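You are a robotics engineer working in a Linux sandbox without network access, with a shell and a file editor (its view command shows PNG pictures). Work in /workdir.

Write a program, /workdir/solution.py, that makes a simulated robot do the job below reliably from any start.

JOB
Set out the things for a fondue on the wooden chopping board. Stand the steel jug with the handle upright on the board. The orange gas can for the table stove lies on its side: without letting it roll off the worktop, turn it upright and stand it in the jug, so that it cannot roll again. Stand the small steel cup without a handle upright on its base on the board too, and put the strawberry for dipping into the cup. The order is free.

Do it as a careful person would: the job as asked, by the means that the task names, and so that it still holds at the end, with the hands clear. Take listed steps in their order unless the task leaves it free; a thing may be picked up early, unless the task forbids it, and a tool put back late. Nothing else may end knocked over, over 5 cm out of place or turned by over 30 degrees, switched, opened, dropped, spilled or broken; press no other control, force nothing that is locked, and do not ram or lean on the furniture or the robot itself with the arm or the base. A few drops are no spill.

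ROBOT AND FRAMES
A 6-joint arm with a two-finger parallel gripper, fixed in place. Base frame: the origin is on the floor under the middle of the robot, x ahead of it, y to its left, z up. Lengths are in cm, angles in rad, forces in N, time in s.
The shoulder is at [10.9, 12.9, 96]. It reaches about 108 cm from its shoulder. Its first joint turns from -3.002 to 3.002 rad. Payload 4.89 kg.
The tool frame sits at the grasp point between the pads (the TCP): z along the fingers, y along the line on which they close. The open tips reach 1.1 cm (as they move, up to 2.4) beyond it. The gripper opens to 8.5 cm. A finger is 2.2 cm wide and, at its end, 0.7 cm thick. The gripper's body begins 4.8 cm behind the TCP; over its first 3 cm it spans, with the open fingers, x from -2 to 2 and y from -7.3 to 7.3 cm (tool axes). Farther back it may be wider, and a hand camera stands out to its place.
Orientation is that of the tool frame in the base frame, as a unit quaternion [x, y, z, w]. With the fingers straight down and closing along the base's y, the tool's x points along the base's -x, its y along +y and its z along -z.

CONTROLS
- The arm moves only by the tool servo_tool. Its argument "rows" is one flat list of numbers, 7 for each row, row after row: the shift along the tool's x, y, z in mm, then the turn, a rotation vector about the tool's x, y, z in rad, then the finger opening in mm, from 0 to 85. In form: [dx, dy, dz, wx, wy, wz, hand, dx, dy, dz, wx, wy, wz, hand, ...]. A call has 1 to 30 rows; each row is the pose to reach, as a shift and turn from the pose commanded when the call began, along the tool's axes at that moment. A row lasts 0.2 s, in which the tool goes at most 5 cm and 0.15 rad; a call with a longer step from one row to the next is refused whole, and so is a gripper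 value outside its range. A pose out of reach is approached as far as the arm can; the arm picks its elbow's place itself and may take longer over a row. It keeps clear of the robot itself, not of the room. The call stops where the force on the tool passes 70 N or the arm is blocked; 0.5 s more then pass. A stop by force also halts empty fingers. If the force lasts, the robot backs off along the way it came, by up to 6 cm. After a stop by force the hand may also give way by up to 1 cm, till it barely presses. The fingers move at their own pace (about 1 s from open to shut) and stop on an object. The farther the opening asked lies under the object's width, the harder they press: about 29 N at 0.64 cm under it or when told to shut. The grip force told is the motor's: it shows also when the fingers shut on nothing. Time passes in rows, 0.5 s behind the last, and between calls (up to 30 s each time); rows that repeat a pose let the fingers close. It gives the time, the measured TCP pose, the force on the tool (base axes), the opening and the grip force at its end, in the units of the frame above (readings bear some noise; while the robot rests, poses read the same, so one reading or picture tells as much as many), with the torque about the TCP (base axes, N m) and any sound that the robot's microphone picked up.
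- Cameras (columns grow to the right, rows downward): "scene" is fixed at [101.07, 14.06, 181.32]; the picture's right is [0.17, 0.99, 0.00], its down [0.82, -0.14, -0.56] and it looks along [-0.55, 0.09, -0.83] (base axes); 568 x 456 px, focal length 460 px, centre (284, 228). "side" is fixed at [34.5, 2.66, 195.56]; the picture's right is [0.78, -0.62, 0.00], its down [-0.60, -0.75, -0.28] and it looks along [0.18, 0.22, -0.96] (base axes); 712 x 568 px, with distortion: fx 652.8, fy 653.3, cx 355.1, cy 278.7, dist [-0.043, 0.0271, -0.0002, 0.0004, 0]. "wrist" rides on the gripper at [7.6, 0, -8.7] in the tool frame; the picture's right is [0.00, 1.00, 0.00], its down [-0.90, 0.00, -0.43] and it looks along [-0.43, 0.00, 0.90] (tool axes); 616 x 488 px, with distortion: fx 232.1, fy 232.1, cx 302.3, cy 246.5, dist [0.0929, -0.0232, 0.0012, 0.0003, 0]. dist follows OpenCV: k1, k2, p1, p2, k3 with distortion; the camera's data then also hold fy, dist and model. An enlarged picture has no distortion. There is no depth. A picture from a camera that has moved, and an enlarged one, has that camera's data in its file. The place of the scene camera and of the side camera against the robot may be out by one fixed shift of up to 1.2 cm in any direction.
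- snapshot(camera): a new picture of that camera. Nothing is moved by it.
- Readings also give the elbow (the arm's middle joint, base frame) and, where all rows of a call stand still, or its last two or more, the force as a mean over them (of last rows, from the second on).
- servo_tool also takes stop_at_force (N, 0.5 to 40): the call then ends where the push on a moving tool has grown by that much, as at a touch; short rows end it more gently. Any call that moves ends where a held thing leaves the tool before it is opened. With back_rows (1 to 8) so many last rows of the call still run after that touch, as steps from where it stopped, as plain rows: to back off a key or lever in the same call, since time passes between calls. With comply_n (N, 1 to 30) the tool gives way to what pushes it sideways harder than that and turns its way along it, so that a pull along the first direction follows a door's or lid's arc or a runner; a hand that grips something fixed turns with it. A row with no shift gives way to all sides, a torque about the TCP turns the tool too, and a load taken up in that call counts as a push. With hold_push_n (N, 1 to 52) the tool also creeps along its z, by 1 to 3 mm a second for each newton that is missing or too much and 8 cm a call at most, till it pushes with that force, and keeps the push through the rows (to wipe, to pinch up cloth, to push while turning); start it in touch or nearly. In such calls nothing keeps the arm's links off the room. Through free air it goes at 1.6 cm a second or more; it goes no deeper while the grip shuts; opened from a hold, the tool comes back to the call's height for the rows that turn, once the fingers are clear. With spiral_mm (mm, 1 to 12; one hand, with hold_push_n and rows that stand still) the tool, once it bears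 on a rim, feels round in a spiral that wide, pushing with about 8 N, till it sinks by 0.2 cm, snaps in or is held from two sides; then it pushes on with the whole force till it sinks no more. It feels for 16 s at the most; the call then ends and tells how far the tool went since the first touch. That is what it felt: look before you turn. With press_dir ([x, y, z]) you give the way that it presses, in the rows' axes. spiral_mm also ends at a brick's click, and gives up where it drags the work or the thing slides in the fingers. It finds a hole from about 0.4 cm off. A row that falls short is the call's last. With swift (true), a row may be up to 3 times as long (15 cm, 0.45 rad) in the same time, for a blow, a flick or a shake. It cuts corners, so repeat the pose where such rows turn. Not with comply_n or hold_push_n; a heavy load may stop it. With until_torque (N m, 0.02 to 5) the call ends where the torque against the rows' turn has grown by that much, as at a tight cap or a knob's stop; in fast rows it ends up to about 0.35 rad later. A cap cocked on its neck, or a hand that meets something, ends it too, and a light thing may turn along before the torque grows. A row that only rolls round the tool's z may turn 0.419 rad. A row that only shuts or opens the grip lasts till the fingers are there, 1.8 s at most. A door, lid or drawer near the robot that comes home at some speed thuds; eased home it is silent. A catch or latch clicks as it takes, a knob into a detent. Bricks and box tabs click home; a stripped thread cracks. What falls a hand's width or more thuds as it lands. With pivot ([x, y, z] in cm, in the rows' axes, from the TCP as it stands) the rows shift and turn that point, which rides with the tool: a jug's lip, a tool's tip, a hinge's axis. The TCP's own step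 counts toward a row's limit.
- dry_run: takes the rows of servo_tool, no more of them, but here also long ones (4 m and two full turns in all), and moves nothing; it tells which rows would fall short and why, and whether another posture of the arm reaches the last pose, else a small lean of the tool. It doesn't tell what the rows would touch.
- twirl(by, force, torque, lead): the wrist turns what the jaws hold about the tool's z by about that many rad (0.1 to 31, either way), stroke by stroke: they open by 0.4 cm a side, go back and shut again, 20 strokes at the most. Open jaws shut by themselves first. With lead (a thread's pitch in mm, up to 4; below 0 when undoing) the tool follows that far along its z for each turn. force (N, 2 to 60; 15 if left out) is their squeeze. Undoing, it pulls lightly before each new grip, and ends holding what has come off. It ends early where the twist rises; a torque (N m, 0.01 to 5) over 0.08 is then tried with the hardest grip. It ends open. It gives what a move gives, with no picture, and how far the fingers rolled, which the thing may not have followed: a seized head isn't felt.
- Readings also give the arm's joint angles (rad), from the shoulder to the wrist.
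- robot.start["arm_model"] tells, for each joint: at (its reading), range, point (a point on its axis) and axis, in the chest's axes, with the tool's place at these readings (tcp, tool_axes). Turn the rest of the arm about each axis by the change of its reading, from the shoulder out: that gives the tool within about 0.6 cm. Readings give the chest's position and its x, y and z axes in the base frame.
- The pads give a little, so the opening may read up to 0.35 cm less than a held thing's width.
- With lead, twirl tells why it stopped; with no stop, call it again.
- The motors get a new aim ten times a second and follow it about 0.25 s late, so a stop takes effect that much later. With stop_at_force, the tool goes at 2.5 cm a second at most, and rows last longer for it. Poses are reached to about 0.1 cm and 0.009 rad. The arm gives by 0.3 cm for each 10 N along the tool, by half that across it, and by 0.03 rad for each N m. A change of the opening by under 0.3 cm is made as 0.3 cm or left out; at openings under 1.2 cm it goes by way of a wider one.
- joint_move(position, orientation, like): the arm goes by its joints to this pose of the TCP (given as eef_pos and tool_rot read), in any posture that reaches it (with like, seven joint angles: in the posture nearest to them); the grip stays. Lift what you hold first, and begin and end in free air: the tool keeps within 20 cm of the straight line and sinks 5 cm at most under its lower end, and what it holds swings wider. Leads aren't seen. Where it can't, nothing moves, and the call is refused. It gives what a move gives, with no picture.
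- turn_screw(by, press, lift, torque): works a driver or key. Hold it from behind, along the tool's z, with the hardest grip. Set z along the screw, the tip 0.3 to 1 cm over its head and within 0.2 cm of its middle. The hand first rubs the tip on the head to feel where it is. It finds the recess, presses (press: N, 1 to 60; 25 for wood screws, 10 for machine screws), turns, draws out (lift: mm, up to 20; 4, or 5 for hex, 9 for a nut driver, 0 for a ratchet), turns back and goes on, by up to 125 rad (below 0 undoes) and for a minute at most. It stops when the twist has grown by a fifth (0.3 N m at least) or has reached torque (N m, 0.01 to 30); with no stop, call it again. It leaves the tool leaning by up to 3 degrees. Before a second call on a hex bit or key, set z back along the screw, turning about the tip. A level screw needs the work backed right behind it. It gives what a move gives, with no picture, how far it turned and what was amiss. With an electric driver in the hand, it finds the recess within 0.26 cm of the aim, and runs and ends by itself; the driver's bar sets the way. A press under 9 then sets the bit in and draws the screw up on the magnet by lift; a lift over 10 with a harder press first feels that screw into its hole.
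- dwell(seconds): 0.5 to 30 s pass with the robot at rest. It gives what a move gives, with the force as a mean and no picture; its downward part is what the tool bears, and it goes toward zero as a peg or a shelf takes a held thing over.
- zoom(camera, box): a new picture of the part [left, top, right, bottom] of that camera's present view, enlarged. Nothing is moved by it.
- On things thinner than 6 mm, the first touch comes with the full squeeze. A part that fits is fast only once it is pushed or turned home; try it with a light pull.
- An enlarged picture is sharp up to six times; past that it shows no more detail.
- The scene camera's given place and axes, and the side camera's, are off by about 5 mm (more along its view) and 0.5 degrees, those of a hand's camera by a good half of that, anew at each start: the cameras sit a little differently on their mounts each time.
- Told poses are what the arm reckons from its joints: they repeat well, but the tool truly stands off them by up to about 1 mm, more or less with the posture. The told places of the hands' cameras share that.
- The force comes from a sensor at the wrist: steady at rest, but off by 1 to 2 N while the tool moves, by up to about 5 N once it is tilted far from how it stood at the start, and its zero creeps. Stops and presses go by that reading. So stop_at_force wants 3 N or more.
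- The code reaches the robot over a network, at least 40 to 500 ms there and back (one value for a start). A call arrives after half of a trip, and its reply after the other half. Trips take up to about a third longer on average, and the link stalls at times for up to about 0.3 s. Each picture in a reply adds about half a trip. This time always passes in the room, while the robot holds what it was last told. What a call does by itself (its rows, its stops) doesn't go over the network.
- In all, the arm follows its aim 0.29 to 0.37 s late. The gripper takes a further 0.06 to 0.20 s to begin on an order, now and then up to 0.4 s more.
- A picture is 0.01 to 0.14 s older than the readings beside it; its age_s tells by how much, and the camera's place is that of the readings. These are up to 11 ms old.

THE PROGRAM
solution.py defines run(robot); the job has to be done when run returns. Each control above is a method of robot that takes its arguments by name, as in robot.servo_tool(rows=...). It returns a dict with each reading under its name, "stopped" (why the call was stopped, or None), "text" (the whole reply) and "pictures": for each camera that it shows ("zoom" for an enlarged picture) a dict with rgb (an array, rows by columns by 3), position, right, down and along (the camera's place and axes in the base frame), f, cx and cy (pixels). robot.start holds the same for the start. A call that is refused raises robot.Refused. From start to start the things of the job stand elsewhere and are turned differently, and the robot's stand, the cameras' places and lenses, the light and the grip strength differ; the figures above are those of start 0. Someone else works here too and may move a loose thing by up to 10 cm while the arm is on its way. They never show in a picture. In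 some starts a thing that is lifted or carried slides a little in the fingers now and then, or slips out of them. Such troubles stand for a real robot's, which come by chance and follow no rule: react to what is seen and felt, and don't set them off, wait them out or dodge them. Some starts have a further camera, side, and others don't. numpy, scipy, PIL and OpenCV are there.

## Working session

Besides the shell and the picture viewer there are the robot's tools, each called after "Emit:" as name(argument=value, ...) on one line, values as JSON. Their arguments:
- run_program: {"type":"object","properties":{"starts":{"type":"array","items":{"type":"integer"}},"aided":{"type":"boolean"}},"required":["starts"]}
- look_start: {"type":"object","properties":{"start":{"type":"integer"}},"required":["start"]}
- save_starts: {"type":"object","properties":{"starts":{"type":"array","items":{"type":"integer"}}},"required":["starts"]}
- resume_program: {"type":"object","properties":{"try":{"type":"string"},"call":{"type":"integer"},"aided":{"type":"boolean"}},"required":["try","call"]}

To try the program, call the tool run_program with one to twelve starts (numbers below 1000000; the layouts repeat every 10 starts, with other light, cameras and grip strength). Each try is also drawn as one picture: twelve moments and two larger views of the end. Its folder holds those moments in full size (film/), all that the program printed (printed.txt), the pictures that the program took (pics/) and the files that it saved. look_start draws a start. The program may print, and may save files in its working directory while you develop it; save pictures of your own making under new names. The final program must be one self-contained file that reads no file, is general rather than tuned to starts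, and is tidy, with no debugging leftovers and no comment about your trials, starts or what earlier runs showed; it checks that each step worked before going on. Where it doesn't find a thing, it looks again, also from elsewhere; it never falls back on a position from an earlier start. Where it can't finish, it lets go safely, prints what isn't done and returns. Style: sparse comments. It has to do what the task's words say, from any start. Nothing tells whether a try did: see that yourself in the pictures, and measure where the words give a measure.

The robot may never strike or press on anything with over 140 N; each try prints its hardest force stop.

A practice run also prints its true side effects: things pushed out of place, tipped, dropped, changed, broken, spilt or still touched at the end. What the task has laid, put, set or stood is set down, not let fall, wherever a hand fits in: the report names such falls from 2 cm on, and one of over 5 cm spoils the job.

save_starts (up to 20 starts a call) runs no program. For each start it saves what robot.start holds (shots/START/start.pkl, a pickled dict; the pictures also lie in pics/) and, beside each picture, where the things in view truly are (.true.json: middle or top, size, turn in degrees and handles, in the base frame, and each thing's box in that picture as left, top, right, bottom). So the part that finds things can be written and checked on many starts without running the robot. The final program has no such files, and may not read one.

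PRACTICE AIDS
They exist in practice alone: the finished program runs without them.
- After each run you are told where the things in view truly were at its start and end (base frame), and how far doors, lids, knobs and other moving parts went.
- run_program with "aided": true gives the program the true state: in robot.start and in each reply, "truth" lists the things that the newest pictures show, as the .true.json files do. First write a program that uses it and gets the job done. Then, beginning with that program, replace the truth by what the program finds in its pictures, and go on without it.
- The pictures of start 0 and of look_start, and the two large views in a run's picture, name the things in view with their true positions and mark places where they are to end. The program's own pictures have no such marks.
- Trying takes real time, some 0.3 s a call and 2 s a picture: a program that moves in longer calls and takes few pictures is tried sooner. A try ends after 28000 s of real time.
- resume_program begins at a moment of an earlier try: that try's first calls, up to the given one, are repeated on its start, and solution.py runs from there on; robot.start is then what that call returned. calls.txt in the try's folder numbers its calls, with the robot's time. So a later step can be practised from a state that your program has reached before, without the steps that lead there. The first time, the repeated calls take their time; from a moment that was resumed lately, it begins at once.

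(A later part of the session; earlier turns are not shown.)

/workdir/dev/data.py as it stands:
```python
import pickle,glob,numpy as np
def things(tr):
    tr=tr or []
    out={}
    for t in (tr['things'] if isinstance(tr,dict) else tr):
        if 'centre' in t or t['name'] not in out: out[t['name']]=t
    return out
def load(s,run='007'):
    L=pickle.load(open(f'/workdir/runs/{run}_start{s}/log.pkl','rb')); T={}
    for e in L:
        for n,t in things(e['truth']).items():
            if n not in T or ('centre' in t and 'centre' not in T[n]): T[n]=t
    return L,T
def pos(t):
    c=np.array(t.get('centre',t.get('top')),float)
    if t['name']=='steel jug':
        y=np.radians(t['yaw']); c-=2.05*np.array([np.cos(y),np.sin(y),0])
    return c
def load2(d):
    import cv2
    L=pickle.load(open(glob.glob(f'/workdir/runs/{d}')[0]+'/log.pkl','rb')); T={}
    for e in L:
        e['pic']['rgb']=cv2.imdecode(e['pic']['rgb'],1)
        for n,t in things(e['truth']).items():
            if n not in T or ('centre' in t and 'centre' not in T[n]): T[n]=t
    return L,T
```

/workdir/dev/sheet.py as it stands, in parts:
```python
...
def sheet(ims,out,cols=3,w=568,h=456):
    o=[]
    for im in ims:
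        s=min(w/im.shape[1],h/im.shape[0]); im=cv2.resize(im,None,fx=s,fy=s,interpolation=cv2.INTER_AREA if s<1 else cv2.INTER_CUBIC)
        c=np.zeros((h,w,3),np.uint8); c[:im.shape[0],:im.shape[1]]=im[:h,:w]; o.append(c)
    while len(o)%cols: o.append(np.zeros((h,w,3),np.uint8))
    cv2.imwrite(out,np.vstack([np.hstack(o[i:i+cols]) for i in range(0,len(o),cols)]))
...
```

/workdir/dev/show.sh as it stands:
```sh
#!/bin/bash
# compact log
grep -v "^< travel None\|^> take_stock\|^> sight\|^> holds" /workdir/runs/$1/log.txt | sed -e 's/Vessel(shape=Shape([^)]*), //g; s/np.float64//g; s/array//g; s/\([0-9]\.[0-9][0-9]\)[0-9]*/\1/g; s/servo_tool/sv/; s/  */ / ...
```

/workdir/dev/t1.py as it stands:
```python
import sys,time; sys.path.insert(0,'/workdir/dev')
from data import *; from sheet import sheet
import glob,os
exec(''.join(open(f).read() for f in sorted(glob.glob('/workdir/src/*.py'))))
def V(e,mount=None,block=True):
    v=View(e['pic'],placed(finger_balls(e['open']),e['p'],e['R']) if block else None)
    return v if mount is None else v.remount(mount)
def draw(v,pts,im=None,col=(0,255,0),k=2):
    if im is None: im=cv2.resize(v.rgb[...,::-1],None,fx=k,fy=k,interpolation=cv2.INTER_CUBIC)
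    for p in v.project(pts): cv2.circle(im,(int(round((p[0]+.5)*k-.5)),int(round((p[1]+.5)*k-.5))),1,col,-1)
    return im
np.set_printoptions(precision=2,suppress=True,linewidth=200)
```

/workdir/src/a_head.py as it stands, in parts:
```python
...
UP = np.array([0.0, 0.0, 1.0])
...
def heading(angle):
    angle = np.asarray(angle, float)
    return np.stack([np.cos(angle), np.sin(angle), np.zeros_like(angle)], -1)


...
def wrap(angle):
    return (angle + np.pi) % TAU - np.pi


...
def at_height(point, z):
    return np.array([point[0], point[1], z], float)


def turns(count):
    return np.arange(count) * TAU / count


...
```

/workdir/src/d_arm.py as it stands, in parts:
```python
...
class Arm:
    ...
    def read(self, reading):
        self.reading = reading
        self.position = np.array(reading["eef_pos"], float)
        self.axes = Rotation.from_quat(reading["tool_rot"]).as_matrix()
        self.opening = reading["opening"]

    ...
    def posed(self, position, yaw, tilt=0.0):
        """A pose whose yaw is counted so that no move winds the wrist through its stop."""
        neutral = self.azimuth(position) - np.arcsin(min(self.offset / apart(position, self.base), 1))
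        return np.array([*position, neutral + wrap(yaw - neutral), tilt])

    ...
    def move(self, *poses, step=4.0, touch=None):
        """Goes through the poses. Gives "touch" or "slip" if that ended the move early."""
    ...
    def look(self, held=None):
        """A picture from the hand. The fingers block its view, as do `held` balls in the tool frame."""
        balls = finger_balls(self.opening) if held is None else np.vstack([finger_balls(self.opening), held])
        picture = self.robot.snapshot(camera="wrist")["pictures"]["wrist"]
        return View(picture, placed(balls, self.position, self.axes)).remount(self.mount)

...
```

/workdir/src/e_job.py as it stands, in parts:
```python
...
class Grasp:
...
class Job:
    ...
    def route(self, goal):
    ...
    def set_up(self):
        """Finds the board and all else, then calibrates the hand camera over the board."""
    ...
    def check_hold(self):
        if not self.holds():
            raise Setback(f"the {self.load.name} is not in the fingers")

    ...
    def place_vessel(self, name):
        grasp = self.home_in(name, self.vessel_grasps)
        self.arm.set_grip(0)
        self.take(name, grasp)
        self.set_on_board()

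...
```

Emit:
run_program(starts=[29,30,31,32,33,34,36,37], aided=true)

```text
start 29: the program ran to its end; ended at 234 s after 130 calls; force stops 0; side effects: none; picture: runs/019_start29/film.png
truly, at the start (base frame, cm): steel jug middle [88.5, 16.0, 96.5], turned -26.0 degrees; chopping board top [40.8, 34.7, 92.9], turned -22.0 degrees; butane cartridge middle [61.5, 60.5, 93.7], turned 45.0 degrees; jug top [86.7, 16.9, 90.9], turned -26.0 degrees; steel cup middle [67.7, 4.9, 94.4], turned -47.0 degrees; strawberry middle [78.9, -7.2, 91.5], turned -70.0 degrees
truly, at the end (base frame, cm): steel jug middle [48.5, 31.6, 99.0], turned -25.0 degrees; chopping board top [40.8, 34.7, 92.9], turned -22.0 degrees; butane cartridge middle [46.4, 32.6, 102.6], turned 91.0 degrees; jug top [46.6, 32.4, 93.4], turned -25.0 degrees; steel cup middle [31.1, 38.3, 96.9], turned -22.0 degrees; strawberry middle [30.8, 38.1, 94.4], turned -41.0 degrees; chopping board middle [40.8, 34.7, 91.7], turned -22.0 degrees
truly, parts that move: top island spatula drawer slides from 0 (shut) to 610 (open) mm: 0 at the start, 0 to 0 on the way, 0 at the end
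Setback: no clear way for the hand.

start 30: the program ran to its end; ended at 522 s after 325 calls; force stops 0; side effects: none; picture: runs/019_start30/film.png
truly, at the start (base frame, cm): steel jug middle [71.0, 30.1, 96.5], turned 45.0 degrees; chopping board top [37.0, 32.8, 92.9], turned -37.0 degrees; butane cartridge middle [48.9, 54.9, 93.7], turned 45.0 degrees; jug top [69.6, 28.6, 90.9], turned 45.0 degrees; steel cup middle [76.4, 8.5, 94.4], turned 56.0 degrees; strawberry middle [65.9, 3.6, 91.5], turned -56.0 degrees
truly, at the end (base frame, cm): steel jug middle [30.6, 38.0, 99.0], turned 130.0 degrees; chopping board top [37.0, 32.8, 92.9], turned -37.0 degrees; butane cartridge middle [46.2, 51.9, 93.7], turned 45.0 degrees; jug top [31.9, 36.4, 93.4], turned 130.0 degrees; steel cup middle [44.9, 26.8, 96.9], turned 85.0 degrees; strawberry middle [45.6, 27.0, 94.4], turned -54.0 degrees
truly, parts that move: top island spatula drawer slides from 0 (shut) to 610 (open) mm: 0 at the start, 0 to 0 on the way, 0 at the end
Setback: the fingers did not get around the can.
Setback: the can is out of sight.
Setback: no clear way for the hand.
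Setback: the can is not in the fingers.
Setback: no clear way for the hand.
Not done: the gas can is not standing in the jug.

start 31: the program ran to its end; ended at 506 s after 251 calls; force stops 0; side effects: none; picture: runs/019_start31/film.png
truly, at the start (base frame, cm): steel jug middle [83.1, 21.6, 96.5], turned 45.0 degrees; chopping board top [39.7, 31.2, 92.9], turned -38.0 degrees; butane cartridge middle [61.0, 46.5, 93.7], turned 45.0 degrees; jug top [81.7, 20.2, 90.9], turned 45.0 degrees; steel cup middle [67.2, 10.4, 94.4], turned 33.0 degrees; strawberry middle [83.8, 2.6, 91.5], turned -90.0 degrees; chopping board middle [39.7, 31.2, 91.7], turned -38.0 degrees
truly, at the end (base frame, cm): steel jug middle [44.8, 28.2, 99.0], turned 103.0 degrees; chopping board top [39.7, 31.2, 92.9], turned -38.0 degrees; butane cartridge middle [45.2, 26.4, 102.6], turned 104.0 degrees; jug top [45.2, 26.1, 93.4], turned 103.0 degrees; steel cup middle [32.2, 37.1, 96.9], turned 66.0 degrees; strawberry middle [32.5, 37.0, 94.4], turned -87.0 degrees; chopping board middle [39.7, 31.2, 91.7], turned -38.0 degrees
truly, parts that move: top island spatula drawer slides from 0 (shut) to 610 (open) mm: 0 at the start, 0 to 0 on the way, 0 at the end
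Setback: no clear way for the hand.
Setback: no clear way for the hand.
Setback: the cup is not in the fingers.
Setback: no clear way for the hand.
Setback: no clear way for the hand.

start 32: the program ran to its end; ended at 236 s after 133 calls; force stops 0; side effects: none; picture: runs/019_start32/film.png
truly, at the start (base frame, cm): steel jug middle [58.6, 46.9, 96.5], turned 80.0 degrees; chopping board top [28.2, 38.4, 92.9], turned -50.0 degrees; butane cartridge middle [49.5, 65.0, 93.7], turned 45.0 degrees; jug top [58.2, 44.9, 90.9], turned 80.0 degrees; steel cup middle [73.7, 16.3, 94.4], turned 73.0 degrees; strawberry middle [55.1, 25.1, 91.5], turned -73.0 degrees
truly, at the end (base frame, cm): steel jug middle [22.8, 44.8, 99.0], turned 136.0 degrees; chopping board top [28.2, 38.4, 92.9], turned -50.0 degrees; butane cartridge middle [24.4, 43.5, 102.6], turned -150.0 degrees; jug top [24.3, 43.4, 93.4], turned 136.0 degrees; steel cup middle [34.5, 30.9, 96.9], turned 74.0 degrees; strawberry middle [34.7, 30.7, 94.4], turned -57.0 degrees; chopping board middle [28.2, 38.4, 91.7], turned -50.0 degrees

start 33: the program ran to its end; ended at 332 s after 221 calls; force stops 0; side effects: jug tipped; picture: runs/019_start33/film.png
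truly, at the start (base frame, cm): steel jug middle [73.8, 30.3, 96.5], turned -144.0 degrees; chopping board top [31.1, 35.9, 92.9], turned -43.0 degrees; butane cartridge middle [51.3, 46.1, 93.7], turned 45.0 degrees; jug top [75.5, 31.6, 90.9], turned -144.0 degrees; steel cup middle [83.3, 20.3, 94.4], turned 148.0 degrees; strawberry middle [57.7, 5.8, 91.5], turned 125.0 degrees; chopping board middle [31.1, 35.9, 91.7], turned -43.0 degrees
truly, at the end (base frame, cm): steel jug middle [61.3, 34.4, 94.8], turned -89.0 degrees; chopping board top [31.1, 35.9, 92.9], turned -43.0 degrees; butane cartridge middle [51.2, 45.9, 93.7], turned 45.0 degrees; jug top [66.6, 37.2, 94.5], turned -89.0 degrees; steel cup middle [38.3, 29.1, 96.9], turned 143.0 degrees; strawberry middle [38.3, 29.2, 94.4], turned 129.0 degrees
Setback: the jug is not in the fingers.
Not done: the jug is not on the board.
Not done: the gas can is not standing in the jug.

start 34: the program ran to its end; ended at 305 s after 189 calls; force stops 0; side effects: jug tipped; picture: runs/019_start34/film.png
truly, at the start (base frame, cm): steel jug middle [71.6, 21.6, 96.5], turned 141.0 degrees; chopping board top [33.0, 36.4, 92.9], turned -33.0 degrees; butane cartridge middle [52.9, 54.6, 93.7], turned 45.0 degrees; steel cup middle [66.4, 8.6, 94.4], turned 126.0 degrees; strawberry middle [50.1, -2.8, 91.5], turned -125.0 degrees
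truly, at the end (base frame, cm): steel jug middle [67.7, 30.8, 94.0], turned -174.0 degrees; chopping board top [33.0, 36.4, 92.9], turned -33.0 degrees; butane cartridge middle [52.9, 54.6, 93.7], turned 45.0 degrees; jug top [70.3, 25.5, 94.6], turned -174.0 degrees; steel cup middle [41.4, 31.1, 96.9], turned 153.0 degrees; strawberry middle [41.6, 31.0, 94.4], turned -94.0 degrees
truly, parts that move: top island spatula drawer slides from 0 (shut) to 610 (open) mm: 0 at the start, 0 to 0 on the way, 0 at the end
Setback: the jug is not in the fingers.
Not done: the jug is not on the board.
Not done: the gas can is not standing in the jug.

start 36: the program ran to its end; ended at 197 s after 112 calls; force stops 0; side effects: none; picture: runs/019_start36/film.png
truly, at the start (base frame, cm): steel jug middle [89.5, 29.4, 96.5], turned 45.0 degrees; chopping board top [44.9, 37.1, 92.9], turned -18.0 degrees; butane cartridge middle [67.3, 54.3, 93.7], turned 45.0 degrees; jug top [88.0, 28.0, 90.9], turned 45.0 degrees; steel cup middle [88.7, 8.3, 94.4], turned 59.0 degrees; strawberry middle [67.7, 7.1, 91.5], turned -89.0 degrees
truly, at the end (base frame, cm): steel jug middle [52.1, 36.7, 99.0], turned 90.0 degrees; chopping board top [44.9, 37.1, 92.9], turned -18.0 degrees; butane cartridge middle [52.2, 34.8, 102.6], turned 68.0 degrees; jug top [52.1, 34.6, 93.4], turned 90.0 degrees; steel cup middle [35.2, 40.5, 96.9], turned 83.0 degrees; strawberry middle [35.5, 40.4, 94.4], turned -73.0 degrees; chopping board middle [44.9, 37.1, 91.7], turned -18.0 degrees

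start 37: the program ran to its end; ended at 198 s after 117 calls; force stops 0; side effects: none; picture: runs/019_start37/film.png
truly, at the start (base frame, cm): steel jug middle [83.4, 10.7, 96.5], turned -144.0 degrees; chopping board top [40.9, 36.5, 92.9], turned 136.0 degrees; butane cartridge middle [50.1, 56.1, 93.7], turned 45.0 degrees; jug top [85.1, 12.0, 90.9], turned -144.0 degrees; steel cup middle [67.0, 11.6, 94.4], turned -37.0 degrees; strawberry middle [50.7, 9.6, 91.5], turned 131.0 degrees; chopping board middle [40.9, 36.5, 91.7], turned 136.0 degrees; sesame oil bottle middle [66.5, 51.0, 102.0], turned -106.0 degrees
truly, at the end (base frame, cm): steel jug middle [34.3, 40.8, 99.0], turned -142.0 degrees; chopping board top [40.9, 36.5, 92.9], turned 136.0 degrees; butane cartridge middle [36.0, 42.1, 102.6], turned 105.0 degrees; jug top [35.9, 42.0, 93.4], turned -142.0 degrees; steel cup middle [47.9, 29.4, 96.9], turned -37.0 degrees; strawberry middle [47.6, 29.2, 94.4], turned 130.0 degrees; chopping board middle [40.9, 36.5, 91.7], turned 136.0 degrees; sesame oil bottle middle [66.5, 51.0, 102.0], turned -106.0 degrees
```

```bash
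cd /workdir; for s in 33 34; do echo == $s; dev/show.sh 019_start$s 200 | sed -n '/> home_in jug/,/> recover/p' | head -50; done; head -c 600 runs/019_start33/calls.txt; grep -n "held thing" runs/019_start3[0-4]/*.txt | cut -c1-400
```

```text
== 33
> home_in jug [w58 c9]
> travel [79.53, 33.89, 111.5, 2.09, 0.0] [w58 c9]
 #19 sv 15 t 35.1 [79.53, 33.81, 111.54] op 8.52 0.1 F [-0.6, -0.4, 0.0] 
 #20 snapshot pic 8
 fit shine [79.27, 40.76, 90.48] 0.95
 fit shine [75.96, 32.31, 90.38] 0.14
< sight (9.87, V([79.27 40.76 90.48] h216))
> travel [75.31, 43.05, 110.44, 1.05, 0.0] [w70 c9]
 #21 sv 11 t 38.3 [75.3, 43.04, 110.46] op 8.52 0.2 F [-0.2, -0.7, -0.6] 
 #22 snapshot pic 9
 fit shine [79.38, 40.74, 90.47] 1.0
< sight (0.10, V([79.38 40.74 90.47] h216))
> travel [75.41, 43.03, 106.67, 1.05, 0.0] [w80 c9]
 #23 sv 3 t 40.0 [75.35, 43.03, 106.63] op 8.52 0.2 F [-0.6, -1.0, 0.6] 
 #24 snapshot pic 10
 fit shine [79.37, 40.7, 90.46] 1.0
< sight (0.03, V([79.37 40.7 90.46] h216))
 #25 sv 2 t 42.2 [75.44, 43.01, 106.68] op 3.17 0.1 F [-0.1, -0.5, -0.1] 
 #26 sv 2 t 43.3 [75.44, 43.01, 106.68] op 3.17 0.1 F [-0.14, -0.67, 0.0] 
 #27 sv 12 5 t 46.5 [75.43, 43.01, 101.69] op 3.17 0.1 F [-0.1, -0.1, 0.3] 
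 #28 snapshot pic 11
 fit shine [79.38, 40.73, 90.44] 0.98
< sight (0.03, V([79.38 40.73 90.44] h216))
< home_in Grasp(pose=([ 75.4 , 42.99, 101.66, 1.05, 0. ]), opening=3.2, width=0.8, depth=3.5, way=([0., 0., 1.]), final=True)
 #29 sv 2 t 48.3 [75.51, 42.99, 101.92] op 0.48 37.0 F [0.41, -1.07, 2.27] 
> take jug [w106 c9]
< holds True
 #30 sv 7 t 50.5 [75.42, 43.0, 106.64] op 0.48 37.1 F [-0.1, -0.1, -1.0] 
 #31 sv 2 t 51.7 [75.56, 42.97, 106.91] op 0.48 37.1 F [0.0, -0.3, -1.8] 
< holds True
< take None
> set_on_board [w113 c9]
> travel [32.27, 33.44, 106.61, 1.05, 0.0] [w113 c9]
 #32 sv 21 t 54.0 [60.36, 33.34, 106.85] op 0.0 32.5 F [0.4, -0.5, 0.4] stopped in row 8: the held thing left th 
< holds False
< travel SETBACK the jug is not in the fingers
< set_on_board SETBACK the jug is not in the fingers
> recover [w118 c10]
== 34
> home_in jug [w57 c9]
> travel [76.4, 17.13, 113.23, 0.79, 0.0] [w57 c9]
 #17 sv 15 t 34.7 [76.37, 17.1, 113.3] op 8.53 0.1 F [0.8, 0.6, 0.2] 
 #18 snapshot pic 8
 fit shine [73.17, 20.28, 90.56] 0.79
< sight (0.09, V([73.17 20.28 90.56] h141))
> travel [76.41, 17.04, 106.76, 0.79, 0.0] [w67 c9]
 #19 sv 3 t 36.4 [76.37, 17.04, 106.78] op 8.53 0.1 F [0.3, -0.1, 0.1] 
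 #20 snapshot pic 9
 fit shine [73.26, 20.26, 90.57] 0.78
< sight (0.08, V([73.26 20.26 90.57] h138))
 #21 sv 2 t 38.5 [76.51, 17.05, 106.75] op 3.19 0.0 F [0.3, 0.2, 0.1] 
 #22 sv 2 t 39.7 [76.51, 17.05, 106.76] op 3.19 0.1 F [0.5, 0.23, 0.13] 
 #23 sv 11 5 t 42.8 [76.55, 17.04, 101.8] op 3.19 0.1 F [0.0, 0.2, 0.0] 
 #24 snapshot pic 10
 fit shine [73.25, 20.28, 90.58] 1.0
< sight (0.01, V([73.25 20.28 90.58] h138))
< home_in Grasp(pose=([ 76.49, 17.02, 101.77, 0.79, 0. ]), opening=3.2, width=0.8, depth=3.5, way=([0., 0., 1.]), final=True)
 #25 sv 2 t 44.8 [76.49, 17.09, 101.96] op 0.57 39.2 F [-0.63, 0.96, 2.31] 
> take jug [w83 c10]
< holds True
 #26 sv 7 t 47.0 [76.45, 17.04, 106.75] op 0.57 39.1 F [0.1, -0.8, -1.2] 
 #27 sv 2 t 48.2 [76.47, 17.12, 106.98] op 0.57 39.5 F [-0.2, 0.0, -1.4] 
< holds True
< take None
> set_on_board [w90 c10]
> travel [42.11, 29.36, 106.75, 0.79, 0.0] [w90 c10]
 #28 sv 19 t 50.4 [65.31, 21.12, 108.29] op 0.0 32.6 F [1.0, 0.1, 0.2] stopped in row 7: the held thing left th 
< holds False
< travel SETBACK the jug is not in the fingers
< set_on_board SETBACK the jug is not in the fingers
> recover [w94 c10]
1 3.1 s servo_tool
2 3.1 s snapshot
3 4.8 s servo_tool
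4 4.8 s snapshot
5 7.0 s servo_tool
6 8.2 s servo_tool
7 8.3 s snapshot
8 10.4 s servo_tool
9 10.5 s snapshot
10 12.7 s servo_tool
11 12.8 s snapshot
12 15.8 s servo_tool
13 15.8 s snapshot
14 18.8 s servo_tool
15 19.9 s servo_tool
16 20.0 s snapshot
17 27.7 s servo_tool
18 27.7 s snapshot
19 35.1 s servo_tool
20 35.1 s snapshot
21 38.3 s servo_tool
22 38.5 s snapshot
23 40.0 s servo_tool
24 40.2 s snapshot
25 42.2 s servo_tool
26 43.3 s servo_tool
27 46.5 s servo_tool
28 46.5 s snapshot
29 48.3 s servo_tool
30 50.5 s servo_tool
31 51.7 s runs/019_start30/log.txt:710:  #221 servo_tool 8  t 351.3 [49.83, 50.47, 99.22] op 0.43 7.4 F [-2.2, -2.8, 26.5] stopped in row 7: the held thing left th 
runs/019_start30/log.txt:717:  #222 servo_tool 25 8 t 352.7 [49.74, 50.42, 100.37] op 0.0 21.4 F [-0.6, -1.3, -0.2] stopped in row 5: the held thing left th 
runs/019_start31/log.txt:326:  #99 servo_tool 25  t 199.5 [67.24, 10.42, 114.59] op 1.0 0.8 F [0.1, -0.1, -0.6] stopped in row 6: the held thing left th SOUND  [0.0, 0.0, 1.0]]
runs/019_start31/log.txt:328:stopped in row 6: the held thing left the tool; the commanded pose is now the measured one
runs/019_start33/log.txt:107:  #32 servo_tool 21  t 54.0 [60.36, 33.34, 106.85] op 0.0 32.5 F [0.4, -0.5, 0.4] stopped in row 8: the held thing left th 
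runs/019_start34/log.txt:95:  #28 servo_tool 19  t 50.4 [65.31, 21.12, 108.29] op 0.0 32.6 F [1.0, 0.1, 0.2] stopped in row 7: the held thing left th 
```

View /workdir/runs/019_start33/film.png

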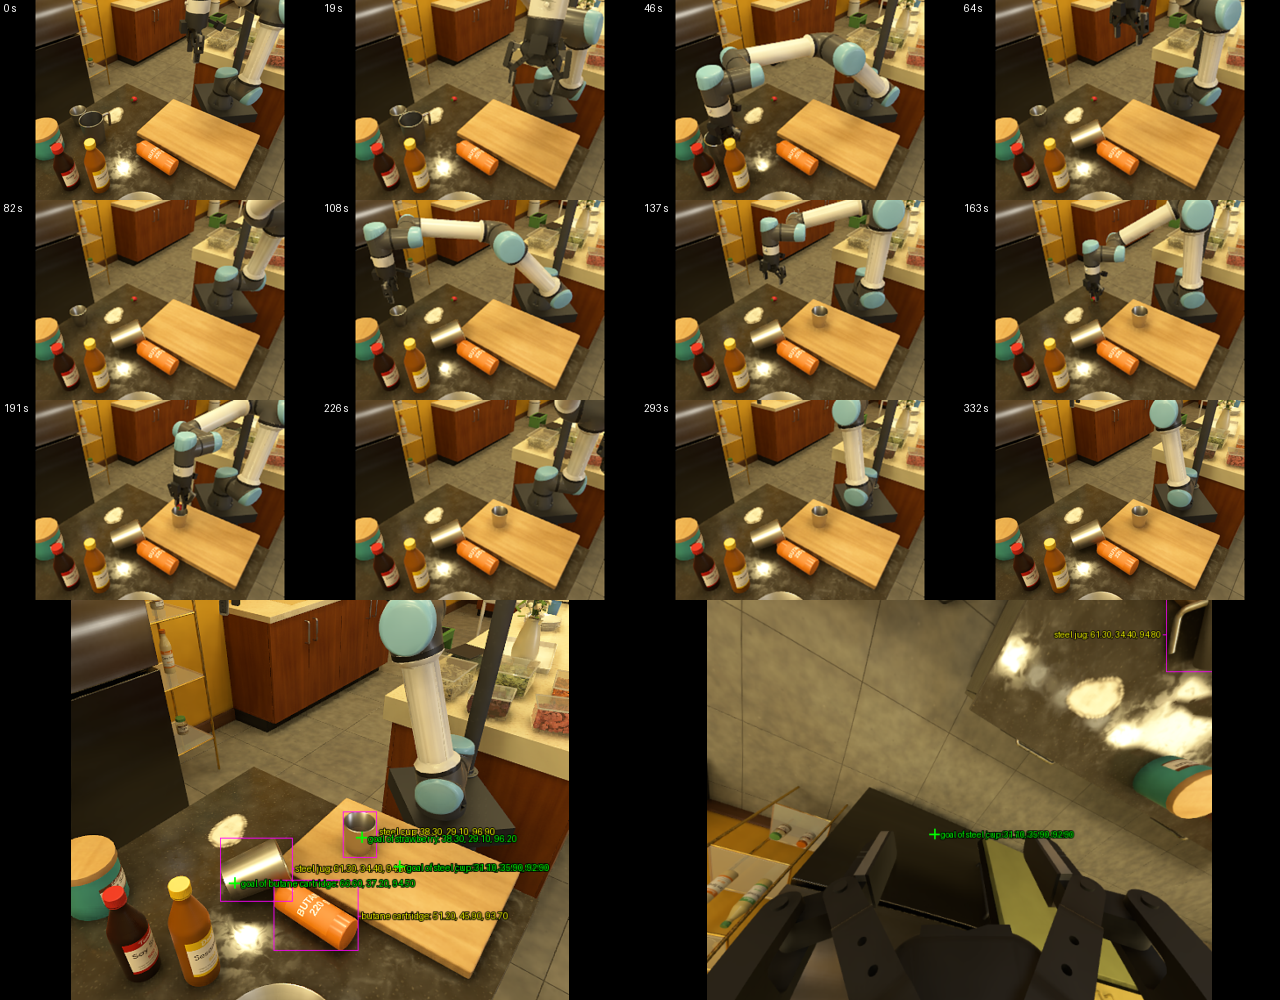

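```bash
cd /workdir; dev/show.sh 019_start30 190 | sed -n '/> home_in can/,$p' | grep -v "^ fit\|snapshot" | head -75
```

```text
> home_in can [w150 c9]
> travel [51.52, 52.21, 107.64, -0.78, 0.0] [w150 c10]
 #42 sv 15 t 73.6 [51.55, 52.19, 107.54] op 8.53 0.1 F [-0.8, -0.3, 0.0] 
< sight (0.20, Can(base=([42.49, 61.33, 93.78]), axis=([ 0.71, -0.71, -0.01])))
> travel [51.7, 52.16, 101.01, -0.78, 0.0] [w160 c10]
 #44 sv 3 t 75.5 [51.66, 52.09, 101.08] op 8.53 0.0 F [-0.5, -0.4, 0.2] 
< sight (0.11, Can(base=([42.42, 61.37, 93.83]), axis=([ 0.71, -0.71, -0. ])))
 #46 sv 2 t 77.2 [51.68, 52.19, 101.1] op 7.72 0.0 F [0.1, -0.2, 0.1] 
 #47 sv 2 t 78.4 [51.68, 52.19, 101.1] op 7.72 0.0 F [-0.17, -0.04, -0.04] 
 #48 sv 15 5 t 82.1 [51.56, 52.3, 94.14] op 7.72 0.2 F [-0.8, -0.4, 0.2] 
< sight (2.67, Can(base=([44.3 , 59.48, 93.76]), axis=([ 0.71, -0.7 , -0.01])))
 #50 sv 3 t 83.8 [51.63, 52.18, 101.09] op 7.72 0.1 F [-0.5, -0.3, -0.1] 
< sight (2.65, Can(base=([42.44, 61.37, 93.82]), axis=([ 0.71, -0.71, -0. ])))
> travel [51.65, 52.19, 107.61, -0.78, 0.0] [w181 c11]
 #52 sv 3 t 85.7 [51.66, 52.19, 107.63] op 7.72 0.0 F [-0.5, -0.1, -0.2] 
< sight (0.07, Can(base=([42.47, 61.31, 93.77]), axis=([ 0.71, -0.7 , 0. ])))
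> travel [51.71, 52.16, 101.07, -0.78, 0.0] [w184 c11]
 #54 sv 3 t 87.5 [51.71, 52.19, 101.05] op 7.72 0.0 F [-0.6, -0.9, 0.7] 
< sight (0.06, Can(base=([42.46, 61.36, 93.82]), axis=([ 0.71, -0.71, -0. ])))
 #56 sv 2 t 89.2 [51.74, 52.19, 101.05] op 7.72 0.0 F [-0.3, -0.3, 0.4] 
 #57 sv 2 t 90.3 [51.74, 52.19, 101.05] op 7.72 0.2 F [-0.46, -0.16, 0.32] 
 #58 sv 15 5 t 94.0 [51.68, 52.2, 94.16] op 7.72 0.0 F [-1.1, 0.5, 0.0] 
< sight (2.67, Can(base=([44.33, 59.45, 93.74]), axis=([ 0.71, -0.7 , -0.01])))
 #60 sv 3 t 95.7 [51.62, 52.17, 101.12] op 7.72 0.1 F [0.5, 0.2, -0.1] 
< sight (2.64, Can(base=([42.45, 61.32, 93.82]), axis=([ 0.71, -0.71, -0. ])))
> travel [51.67, 52.15, 107.61, -0.78, 0.0] [w202 c12]
 #62 sv 3 t 97.6 [51.71, 52.19, 107.59] op 7.72 0.1 F [-0.7, -0.5, 0.0] 
< sight (0.06, Can(base=([42.45, 61.33, 93.76]), axis=([ 0.71, -0.7 , -0. ])))
> travel [51.69, 52.18, 101.06, -0.78, 0.0] [w206 c12]
 #64 sv 3 t 99.5 [51.69, 52.16, 101.04] op 7.72 0.0 F [-0.6, 0.1, 0.3] 
< sight (0.08, Can(base=([42.43, 61.39, 93.82]), axis=([ 0.71, -0.71, -0. ])))
 #66 sv 2 t 101.1 [51.61, 52.16, 101.18] op 7.72 0.1 F [-0.2, -0.1, 0.1] 
 #67 sv 2 t 102.3 [51.61, 52.16, 101.18] op 7.72 0.2 F [0.02, 0.0, 0.17] 
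 #68 sv 16 5 t 106.2 [51.63, 52.26, 94.09] op 7.72 0.0 F [-0.1, 0.0, -0.3] 
< sight (1.08, Can(base=([56.28, 47.56, 93.64]), axis=([-0.71, 0.7 , 0.01])))
 #70 sv 3 t 107.9 [51.64, 52.27, 101.1] op 7.72 0.1 F [-0.2, -0.5, -0.4] 
< sight (1.07, Can(base=([42.44, 61.39, 93.82]), axis=([ 0.71, -0.71, -0. ])))
 #72 sv 2 t 109.5 [51.72, 52.16, 101.06] op 7.72 0.0 F [-0.6, 0.0, -0.3] 
 #73 sv 2 t 110.7 [51.72, 52.17, 101.07] op 7.72 0.1 F [-0.6, -0.22, -0.24] 
 #74 sv 15 5 t 114.4 [51.56, 52.2, 94.17] op 7.72 0.1 F [-0.3, -0.8, 0.3] 
< sight (1.07, Can(base=([56.28, 47.55, 93.64]), axis=([-0.71, 0.71, 0.01])))
 #76 sv 3 t 116.0 [51.68, 52.21, 101.09] op 7.72 0.1 F [-0.3, -0.3, -0.2] 
< sight (3.64, Can(base=([53.72, 50.14, 93.74]), axis=([-0.71, 0.71, 0.01])))
< home_in SETBACK the fingers did not get around the can
> recover [w239 c13]
 #78 sv 25 8 t 122.2 [51.68, 52.23, 112.64] op 7.72 0.0 F [-0.5, -0.1, 0.0] 
 #79 sv 5 8 t 123.9 [51.67, 52.26, 114.63] op 7.72 0.1 F [-0.9, -0.6, -0.6] 
< recover None
> travel [32.48, 42.41, 135.12, 1.01, 0.0] [w251 c13]
 #80 sv 17 t 128.1 [32.55, 42.34, 135.18] op 8.53 0.1 F [-0.9, -0.8, -0.1] 
> travel [47.08, 28.5, 135.12, 0.61, 0.0] [w258 c13]
 #82 sv 7 t 130.4 [47.1, 28.45, 135.17] op 8.53 0.1 F [-0.3, -0.1, 0.1] 
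> travel [54.99, 9.94, 135.12, 0.2, 0.0] [w262 c14]
 #84 sv 7 t 132.8 [55.01, 9.97, 135.22] op 8.53 0.1 F [-0.2, 0.1, 0.6] 
> travel [74.59, 13.92, 135.12, 0.2, 0.25] [w267 c14]
 #86 sv 7 t 135.2 [74.62, 14.01, 135.09] op 8.53 0.0 F [-0.4, -1.3, 0.1] 
> travel [63.52, 39.89, 135.12, 0.61, 0.25] [w271 c14]
 #88 sv 9 t 137.9 [63.38, 39.87, 135.13] op 8.53 0.0 F [-0.5, -1.0, 0.4] 
> travel [43.08, 59.38, 135.12, 1.01, 0.25] [w276 c14]
 #90 sv 9 t 140.7 [43.14, 59.34, 135.21] op 8.53 0.0 F [-0.1, -0.9, -0.1] 
< take_stock ({'jug': V([31.88 36.5 93.07] h132), 'can': None, 'cup': V([76.3 8.6 90.57] hNone), 'berry': Berry(centre=([66.02, 3.69, 92.02]), angle=(-1.69))}, [[87.4, 30.1], [64.9, 49.4], [
> travel [15.09, 59.32, 135.12, 1.42, 0.1] [w285 c18]
 #92 sv 9 t 147.7 [15.04, 59.39, 135.18] op 8.53 0.1 F [-1.0, -0.2, 0.1] 
> travel [33.55, 53.31, 135.12, 1.09, 0.1] [w296 c18]
 #94 sv 7 t 150.1 [33.59, 53.2, 135.09] op 8.53 0.0 F [-1.2, -0.5, -0.2] 
> travel [49.12, 41.72, 135.12, 0.77, 0.1] [w300 c18]
 #96 sv 7 t 152.4 [49.12, 41.7, 135.05] op 8.53 0.0 F [-0.3, -0.8, 0.2] 
> travel [60.18, 25.77, 135.12, 0.44, 0.1] [w304 c18]
 #98 sv 7 t 154.8 [60.17, 25.86, 135.13] op 8.53 0.2 F [-0.6, -0.7, -0.1] 
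> travel [65.57, 7.12, 135.12, 0.12, 0.1] [w309 c18]
 #100 sv 7 t 157.2 [65.55, 7.16, 135.14] op 8.53 0.1 F [-0.5, -0.9, -0.5] 
> travel [64.72, -12.27, 135.12, -0.21, 0.1] [w314 c18]
 #102 sv 7 t 159.6 [64.74, -12.29, 135.0] op 8.53 0.0 F [-0.3, -0.8, -0.2] 
< take_stock ({'jug': V([31.89 36.5 93.08] h132), 'can': None, 'cup': V([76.32 8.6 90.54] hNone), 'berry': Berry(centre=([65.93, 3.62, 92.02]), angle=(-1.35))}, [[87.5, 29.8], [65.0, 49.5], 
> home_in cup [w326 c25]
```

```bash
cd /workdir; dev/show.sh 019_start31 190 | grep -v "^ fit\|snapshot" | grep -B7 "SETBACK" | head -120
```

```text
 #38 sv 13 t 74.7 [64.36, 43.02, 107.16] op 8.52 0.0 F [0.5, -1.0, 0.6] 
 #39 sv 2 t 76.1 [64.26, 43.15, 107.24] op 8.52 0.0 F [1.0, -0.9, 0.3] 
< sight (0.05, Can(base=([54.34, 53. , 93.59]), axis=([ 0.71, -0.7 , 0.01])))
> travel [63.57, 43.84, 100.98, -0.78, 0.0] [w141 c10]
 #41 sv 11 t 80.1 [63.49, 43.86, 100.97] op 8.52 0.1 F [-0.1, -0.1, 0.5] 
< sight (0.17, Can(base=([54.44, 52.87, 93.73]), axis=([ 0.71, -0.71, -0. ])))
> travel [64.36, 43.0, 100.71, -0.78, -0.85] [w148 c10]
< travel SETBACK no clear way for the hand
< home_in SETBACK no clear way for the hand
--
< holds True
 #67 sv 8 t 133.6 [62.56, 41.32, 98.67] op 6.36 40.8 F [0.2, -0.4, -2.9] 
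< holds True
< take None
> seek_jug [w236 c15]
> way_into_jug [w236 c15]
< way_into_jug [45.14, 26.13, 107.45, 0.01, 1.12]
< seek_jug SETBACK no clear way for the hand
--
< take None
> set_on_board [w350 c19]
> travel [31.75, 37.42, 102.48, 0.76, 0.0] [w350 c19]
 #99 sv 25 t 199.5 [67.24, 10.42, 114.59] op 1.0 0.8 F [0.1, -0.1, -0.6] stopped in row 6: the held thing left th SOUND [0.0, 0.0, 1.0]]
heard: thud
stopped in row 6: the held thing left the tool; the commanded pose is now the measured one
< holds False
< travel SETBACK the cup is not in the fingers
< set_on_board SETBACK the cup is not in the fingers
--
< holds True
 #177 sv 8 t 340.0 [62.13, 40.93, 98.55] op 6.28 41.2 F [0.6, -0.3, -3.6] 
< holds True
< take None
> seek_jug [w664 c26]
> way_into_jug [w664 c26]
< way_into_jug [45.21, 26.16, 107.4, -0.0, 1.12]
< seek_jug SETBACK no clear way for the hand
--
< holds True
 #206 sv 8 t 403.3 [62.02, 40.74, 98.68] op 6.32 40.7 F [0.4, 0.0, -2.8] 
< holds True
< take None
> seek_jug [w761 c31]
> way_into_jug [w761 c31]
< way_into_jug [45.14, 26.14, 107.48, -0.0, 1.13]
< seek_jug SETBACK no clear way for the hand
```

```bash
cd /workdir; cat > dev/x20.py <<'E'

DEPTH=2.0
def _vg(self, vessel):
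    top = at_height(vessel.foot, vessel.top)
    for side in turns(24):
        off_balance = abs(wrap(side - vessel.handle - np.pi))
        for quarter, tilt in product((-np.pi / 2, np.pi / 2), (0.0,)):
            pose = self.arm.posed(top + (vessel.shape.rim - 0.07) * heading(side) - DEPTH * UP, side + quarter, tilt)
            yield 8 + 1.5 * off_balance + 6 * tilt, Grasp(pose, 3.2, 0.6, DEPTH+2.7, UP)
Job.vessel_grasps=_vg
def _travel(self, goal):
    for _ in range(4):
        slipped = self.arm.move(*self.route(goal), step=4.0 if self.load is None else 1.0)
        if self.load is not None:
            self.check_hold()
        if not slipped:
            return
Job.travel=_travel
def _co(self):
    self.set_up()
    try: self.place_vessel('jug')
    except Setback as e:
        print('setback',e, self.arm.reading['text'][:400])
        self.arm.look(); self.robot.snapshot(camera='scene')
        self.robot.dwell(seconds=2)
        self.arm.look(); self.robot.snapshot(camera='scene')
Job.carry_out=_co
E
cat dev/build.sh; dev/build.sh dev/x20.py
```

```text
#!/bin/bash
cd /workdir; if [ "$1" = final ]; then cat src/*.py > solution.py; else cat src/*.py dev/wrap.py $1 > solution.py; fi; python3 -m py_compile solution.py; wc -l solution.py
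1525 solution.py
```

Emit:
run_program(starts=[33,34], aided=true)

```text
start 33: the program ran to its end; ended at 69 s after 39 calls; force stops 0; side effects: none; picture: runs/020_start33/film.png
truly, at the start (base frame, cm): steel jug middle [73.8, 30.3, 96.5], turned -144.0 degrees; chopping board top [31.1, 35.9, 92.9], turned -43.0 degrees; butane cartridge middle [51.3, 46.1, 93.7], turned 45.0 degrees; jug top [75.5, 31.6, 90.9], turned -144.0 degrees; steel cup middle [83.3, 20.3, 94.4], turned 148.0 degrees; strawberry middle [57.7, 5.8, 91.5], turned 125.0 degrees; chopping board middle [31.1, 35.9, 91.7], turned -43.0 degrees
truly, at the end (base frame, cm): steel jug middle [35.3, 30.3, 99.0], turned -141.0 degrees; chopping board top [31.1, 35.9, 92.9], turned -43.0 degrees; butane cartridge middle [51.3, 46.1, 93.7], turned 45.0 degrees; jug top [36.9, 31.6, 93.4], turned -141.0 degrees; steel cup middle [83.3, 20.3, 94.4], turned 148.0 degrees; strawberry middle [57.7, 5.8, 91.5], turned 125.0 degrees; chopping board middle [31.1, 35.9, 91.7], turned -43.0 degrees; sesame oil bottle middle [71.5, 54.4, 102.0], turned -106.0 degrees
Not done: the gas can is not standing in the jug.
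Not done: the cup is not on the board.
Not done: the strawberry is not in the cup.

start 34: the program ran to its end; ended at 70 s after 39 calls; force stops 0; side effects: none; picture: runs/020_start34/film.png
truly, at the start (base frame, cm): steel jug middle [71.6, 21.6, 96.5], turned 141.0 degrees; chopping board top [33.0, 36.4, 92.9], turned -33.0 degrees; butane cartridge middle [52.9, 54.6, 93.7], turned 45.0 degrees; steel cup middle [66.4, 8.6, 94.4], turned 126.0 degrees; strawberry middle [50.1, -2.8, 91.5], turned -125.0 degrees
truly, at the end (base frame, cm): steel jug middle [37.7, 33.4, 99.0], turned 141.0 degrees; chopping board top [33.0, 36.4, 92.9], turned -33.0 degrees; butane cartridge middle [52.9, 54.6, 93.7], turned 45.0 degrees; jug top [39.4, 32.1, 93.4], turned 141.0 degrees; steel cup middle [66.4, 8.6, 94.4], turned 126.0 degrees; strawberry middle [50.1, -2.8, 91.5], turned -125.0 degrees; chopping board middle [33.0, 36.4, 91.7], turned -33.0 degrees; sesame oil bottle middle [69.3, 49.5, 102.0], turned -106.0 degrees
Not done: the gas can is not standing in the jug.
Not done: the cup is not on the board.
Not done: the strawberry is not in the cup.
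```

```bash
cd /workdir; for s in 33 34; do echo == $s; dev/show.sh 020_start$s 200 | sed -n '/< home_in/,$p' | head -40; done
```

```text
== 33
< home_in Grasp(pose=([ 79.35, 33.96, 100.48, 2.09, 0. ]), opening=3.2, width=0.6, depth=4.7, way=([0., 0., 1.]), final=True)
 #28 sv 2 t 44.2 [79.24, 33.89, 100.69] op 0.6 38.2 F [-0.83, -0.94, 3.48] 
> take jug [w76 c7]
< holds True
 #29 sv 7 t 46.4 [79.26, 33.98, 105.45] op 0.55 37.8 F [0.0, -0.3, -1.5] 
 #30 sv 2 t 47.5 [79.26, 33.87, 105.65] op 0.55 38.0 F [-0.1, -0.3, -1.1] 
< holds True
< take None
> set_on_board [w83 c7]
 #31 sv 25 t 53.4 [57.97, 26.49, 105.58] op 0.53 37.5 F [0.1, -0.4, -0.9] 
 #32 sv 21 t 58.3 [40.15, 33.54, 105.41] op 0.53 37.4 F [0.7, -0.4, -0.9] 
< holds True
> lower [40.2, 33.59, 102.86, 2.09, 0.0] 2.5 [w105 c7]
 #33 sv 15 4.5 t 61.0 [40.2, 33.62, 103.42] op 0.53 37.3 F [0.1, -0.5, -0.9] stopped in row 11: the force on the tool 
< holds True
 #34 sv 7 4.5 t 62.2 [40.24, 33.62, 103.38] op 0.53 38.3 F [-0.5, 0.1, -0.2] stopped in row 3: the force on the tool 
< holds True
 #35 sv 7 4.5 t 63.4 [40.23, 33.6, 103.39] op 0.53 37.7 F [-0.1, -0.1, 0.2] stopped in row 3: the force on the tool 
< holds True
< lower None
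> let_go [0.0, 0.0, 1.0] [w118 c7]
 #36 sv 2 t 65.0 [40.22, 33.59, 103.4] op 3.19 0.1 F [0.06, -0.02, -0.01] 
 #37 sv 8 t 67.3 [40.2, 33.58, 109.59] op 3.19 0.1 F [0.1, -0.3, -1.1] 
< let_go None
 #38 sv 3 t 68.7 [40.19, 33.55, 117.55] op 3.19 0.0 F [-0.7, -0.5, -0.3] 
 #39 snapshot pic 11
 fit shine [49.25, 44.22, 90.38] 0.0
 fit chill [36.78, 31.78, 92.83] 0.96
 fit shine [36.78, 31.78, 92.86] 0.96
< sight (0.77, V([36.78 31.78 92.86] h216))
< set_on_board None
== 34
< home_in Grasp(pose=([ 76.49, 17.08, 100.56, 0.79, 0. ]), opening=3.2, width=0.6, depth=4.7, way=([0., 0., 1.]), final=True)
 #28 sv 2 t 46.1 [76.41, 17.14, 100.77] op 0.57 39.4 F [-0.25, 1.07, 3.45] 
> take jug [w79 c7]
< holds True
 #29 sv 7 t 48.3 [76.44, 17.11, 105.55] op 0.57 39.1 F [0.0, 0.2, -1.2] 
 #30 sv 2 t 49.5 [76.38, 17.19, 105.79] op 0.57 39.4 F [0.0, 0.4, -1.0] 
< holds True
< take None
> set_on_board [w86 c7]
 #31 sv 25 t 55.4 [54.75, 24.86, 105.64] op 0.57 39.0 F [0.3, -0.3, -0.5] 
 #32 sv 15 t 59.2 [42.12, 29.39, 105.5] op 0.57 39.1 F [0.7, -0.5, -1.3] 
< holds True
> lower [42.12, 29.38, 103.03, 0.79, 0.0] 2.5 [w105 c7]
 #33 sv 15 4.5 t 61.9 [42.16, 29.41, 103.64] op 0.57 39.1 F [0.0, 0.3, 0.3] stopped in row 10: the force on the tool 
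< holds True
 #34 sv 8 4.5 t 63.2 [42.18, 29.4, 103.64] op 0.57 39.0 F [-0.6, -0.2, 0.9] stopped in row 3: the force on the tool 
< holds True
 #35 sv 8 4.5 t 64.5 [42.15, 29.37, 103.64] op 0.57 38.8 F [-0.4, 0.6, 0.9] stopped in row 3: the force on the tool 
< holds True
< lower None
> let_go [0.0, 0.0, 1.0] [w119 c7]
 #36 sv 2 t 66.3 [42.15, 29.38, 103.64] op 3.19 0.0 F [0.1, 0.21, 0.11] 
 #37 sv 8 t 68.7 [42.09, 29.4, 109.8] op 3.19 0.1 F [0.4, -0.1, -0.3] 
< let_go None
 #38 sv 3 t 70.1 [42.11, 29.39, 117.84] op 3.19 0.0 F [-0.2, -0.2, -0.3] 
 #39 snapshot pic 11
 fit shine [50.36, 20.63, 90.54] 0.0
 fit chill [39.31, 32.08, 93.0] 0.76
 fit shine [39.35, 32.15, 93.0] 0.42
< sight (0.68, V([39.35 32.15 93. ] h138))
< set_on_board None
```

```bash
cd /workdir; grep -n "snapshot\|< sight\|fit redness" runs/019_start30/log.txt | sed -n '/#43 /,/#92 /p' | sed -e 's/array//g; s/\([0-9]\.[0-9][0-9]\)[0-9]*/\1/g; s/  */ /g' | cut -c1-150 | tail -42; cat > dev/h1.py <<'E'
exec(open('dev/t1.py').read())
L,T=load2('019_start30')
ns={e['n']:i for i,e in enumerate(L)}
ims=[]
for n in (45,49,77,81,89,91):
    e_=L[ns[n]]; print(n,ns[n],[ (k,t.get('centre'),t.get('yaw')) for k,t in things(e_['truth']).items() if 'butane' in k])
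    ims.append(e_['pic']['rgb'][...,::-1].copy())
sheet(ims,'v/a.png',3,616,488)
E
python3 dev/h1.py
```

```text
865: fit redness [-10.47, 80.52, 0.0, -0.0] 0.57
881: #277 snapshot pic 109
885: #279 snapshot pic 110
889: #281 snapshot pic 111
893: #283 snapshot pic 112
898: #286 snapshot pic 113
902: #288 snapshot pic 114
907: fit redness [108.04, 52.55, 93.8, 2.38, -0.01] 0.22
908: fit redness [108.18, 50.65, 93.72, 5.19, -0.01] 0.36
909: fit redness [4.56, 63.78, 0.0, -0.0] 0.0
917: #290 snapshot pic 115
921: #292 snapshot pic 116
925: #294 snapshot pic 117
929: #296 snapshot pic 118
933: #298 snapshot pic 119
937: #300 snapshot pic 120
942: fit redness [108.03, 52.65, 93.74, 2.37, -0.01] 0.27
943: fit redness [108.44, 50.72, 93.71, 5.23, -0.02] 0.38
944: fit redness [-12.72, 82.2, 0.0, -0.0] 0.53
955: #303 snapshot pic 121
959: #305 snapshot pic 122
963: #307 snapshot pic 123
967: #309 snapshot pic 124
971: #311 snapshot pic 125
975: #313 snapshot pic 126
980: fit redness [-4.1, 66.85, 93.82, 1.2, -0.0] 0.54
981: fit redness [-4.77, 64.94, 93.82, 4.35, 0.0] 0.51
982: fit redness [5.86, 60.79, 0.0, 0.0] 0.0
983: fit redness [20.36, 31.4, 96.32, 2.49, 0.0] 0.2
984: fit redness [21.93, 30.16, 96.31, 5.63, -0.0] 0.25
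985: fit redness [27.53, 29.58, -0.0, 0.0] 0.16
993: #315 snapshot pic 127
997: #317 snapshot pic 128
1001: #319 snapshot pic 129
1005: #321 snapshot pic 130
1009: #323 snapshot pic 131
1013: #325 snapshot pic 132
1018: fit redness [107.26, 52.12, 93.68, 2.01, -0.01] 0.41
1019: fit redness [108.16, 50.53, 93.69, 5.14, 0.0] 0.42
1020: fit redness [-8.64, 78.95, 0.0, -0.01] 0.53
1021: fit redness [20.61, 31.74, 96.32, 2.62, -0.0] 0.1
1022: fit redness [22.36, 30.8, 96.31, 5.74, -0.0] 0.11
45 15 [('butane cartridge', [48.9, 54.9, 93.7], 45.0)]
49 16 [('butane cartridge', [48.9, 54.9, 93.7], 45.0)]
77 27 [('butane cartridge', [48.9, 54.9, 93.7], 45.0)]
81 28 [('butane cartridge', [48.9, 54.9, 93.7], 45.0)]
89 32 [('butane cartridge', [48.9, 54.9, 93.7], 45.0)]
91 33 [('butane cartridge', [48.9, 54.9, 93.7], 45.0)]
```

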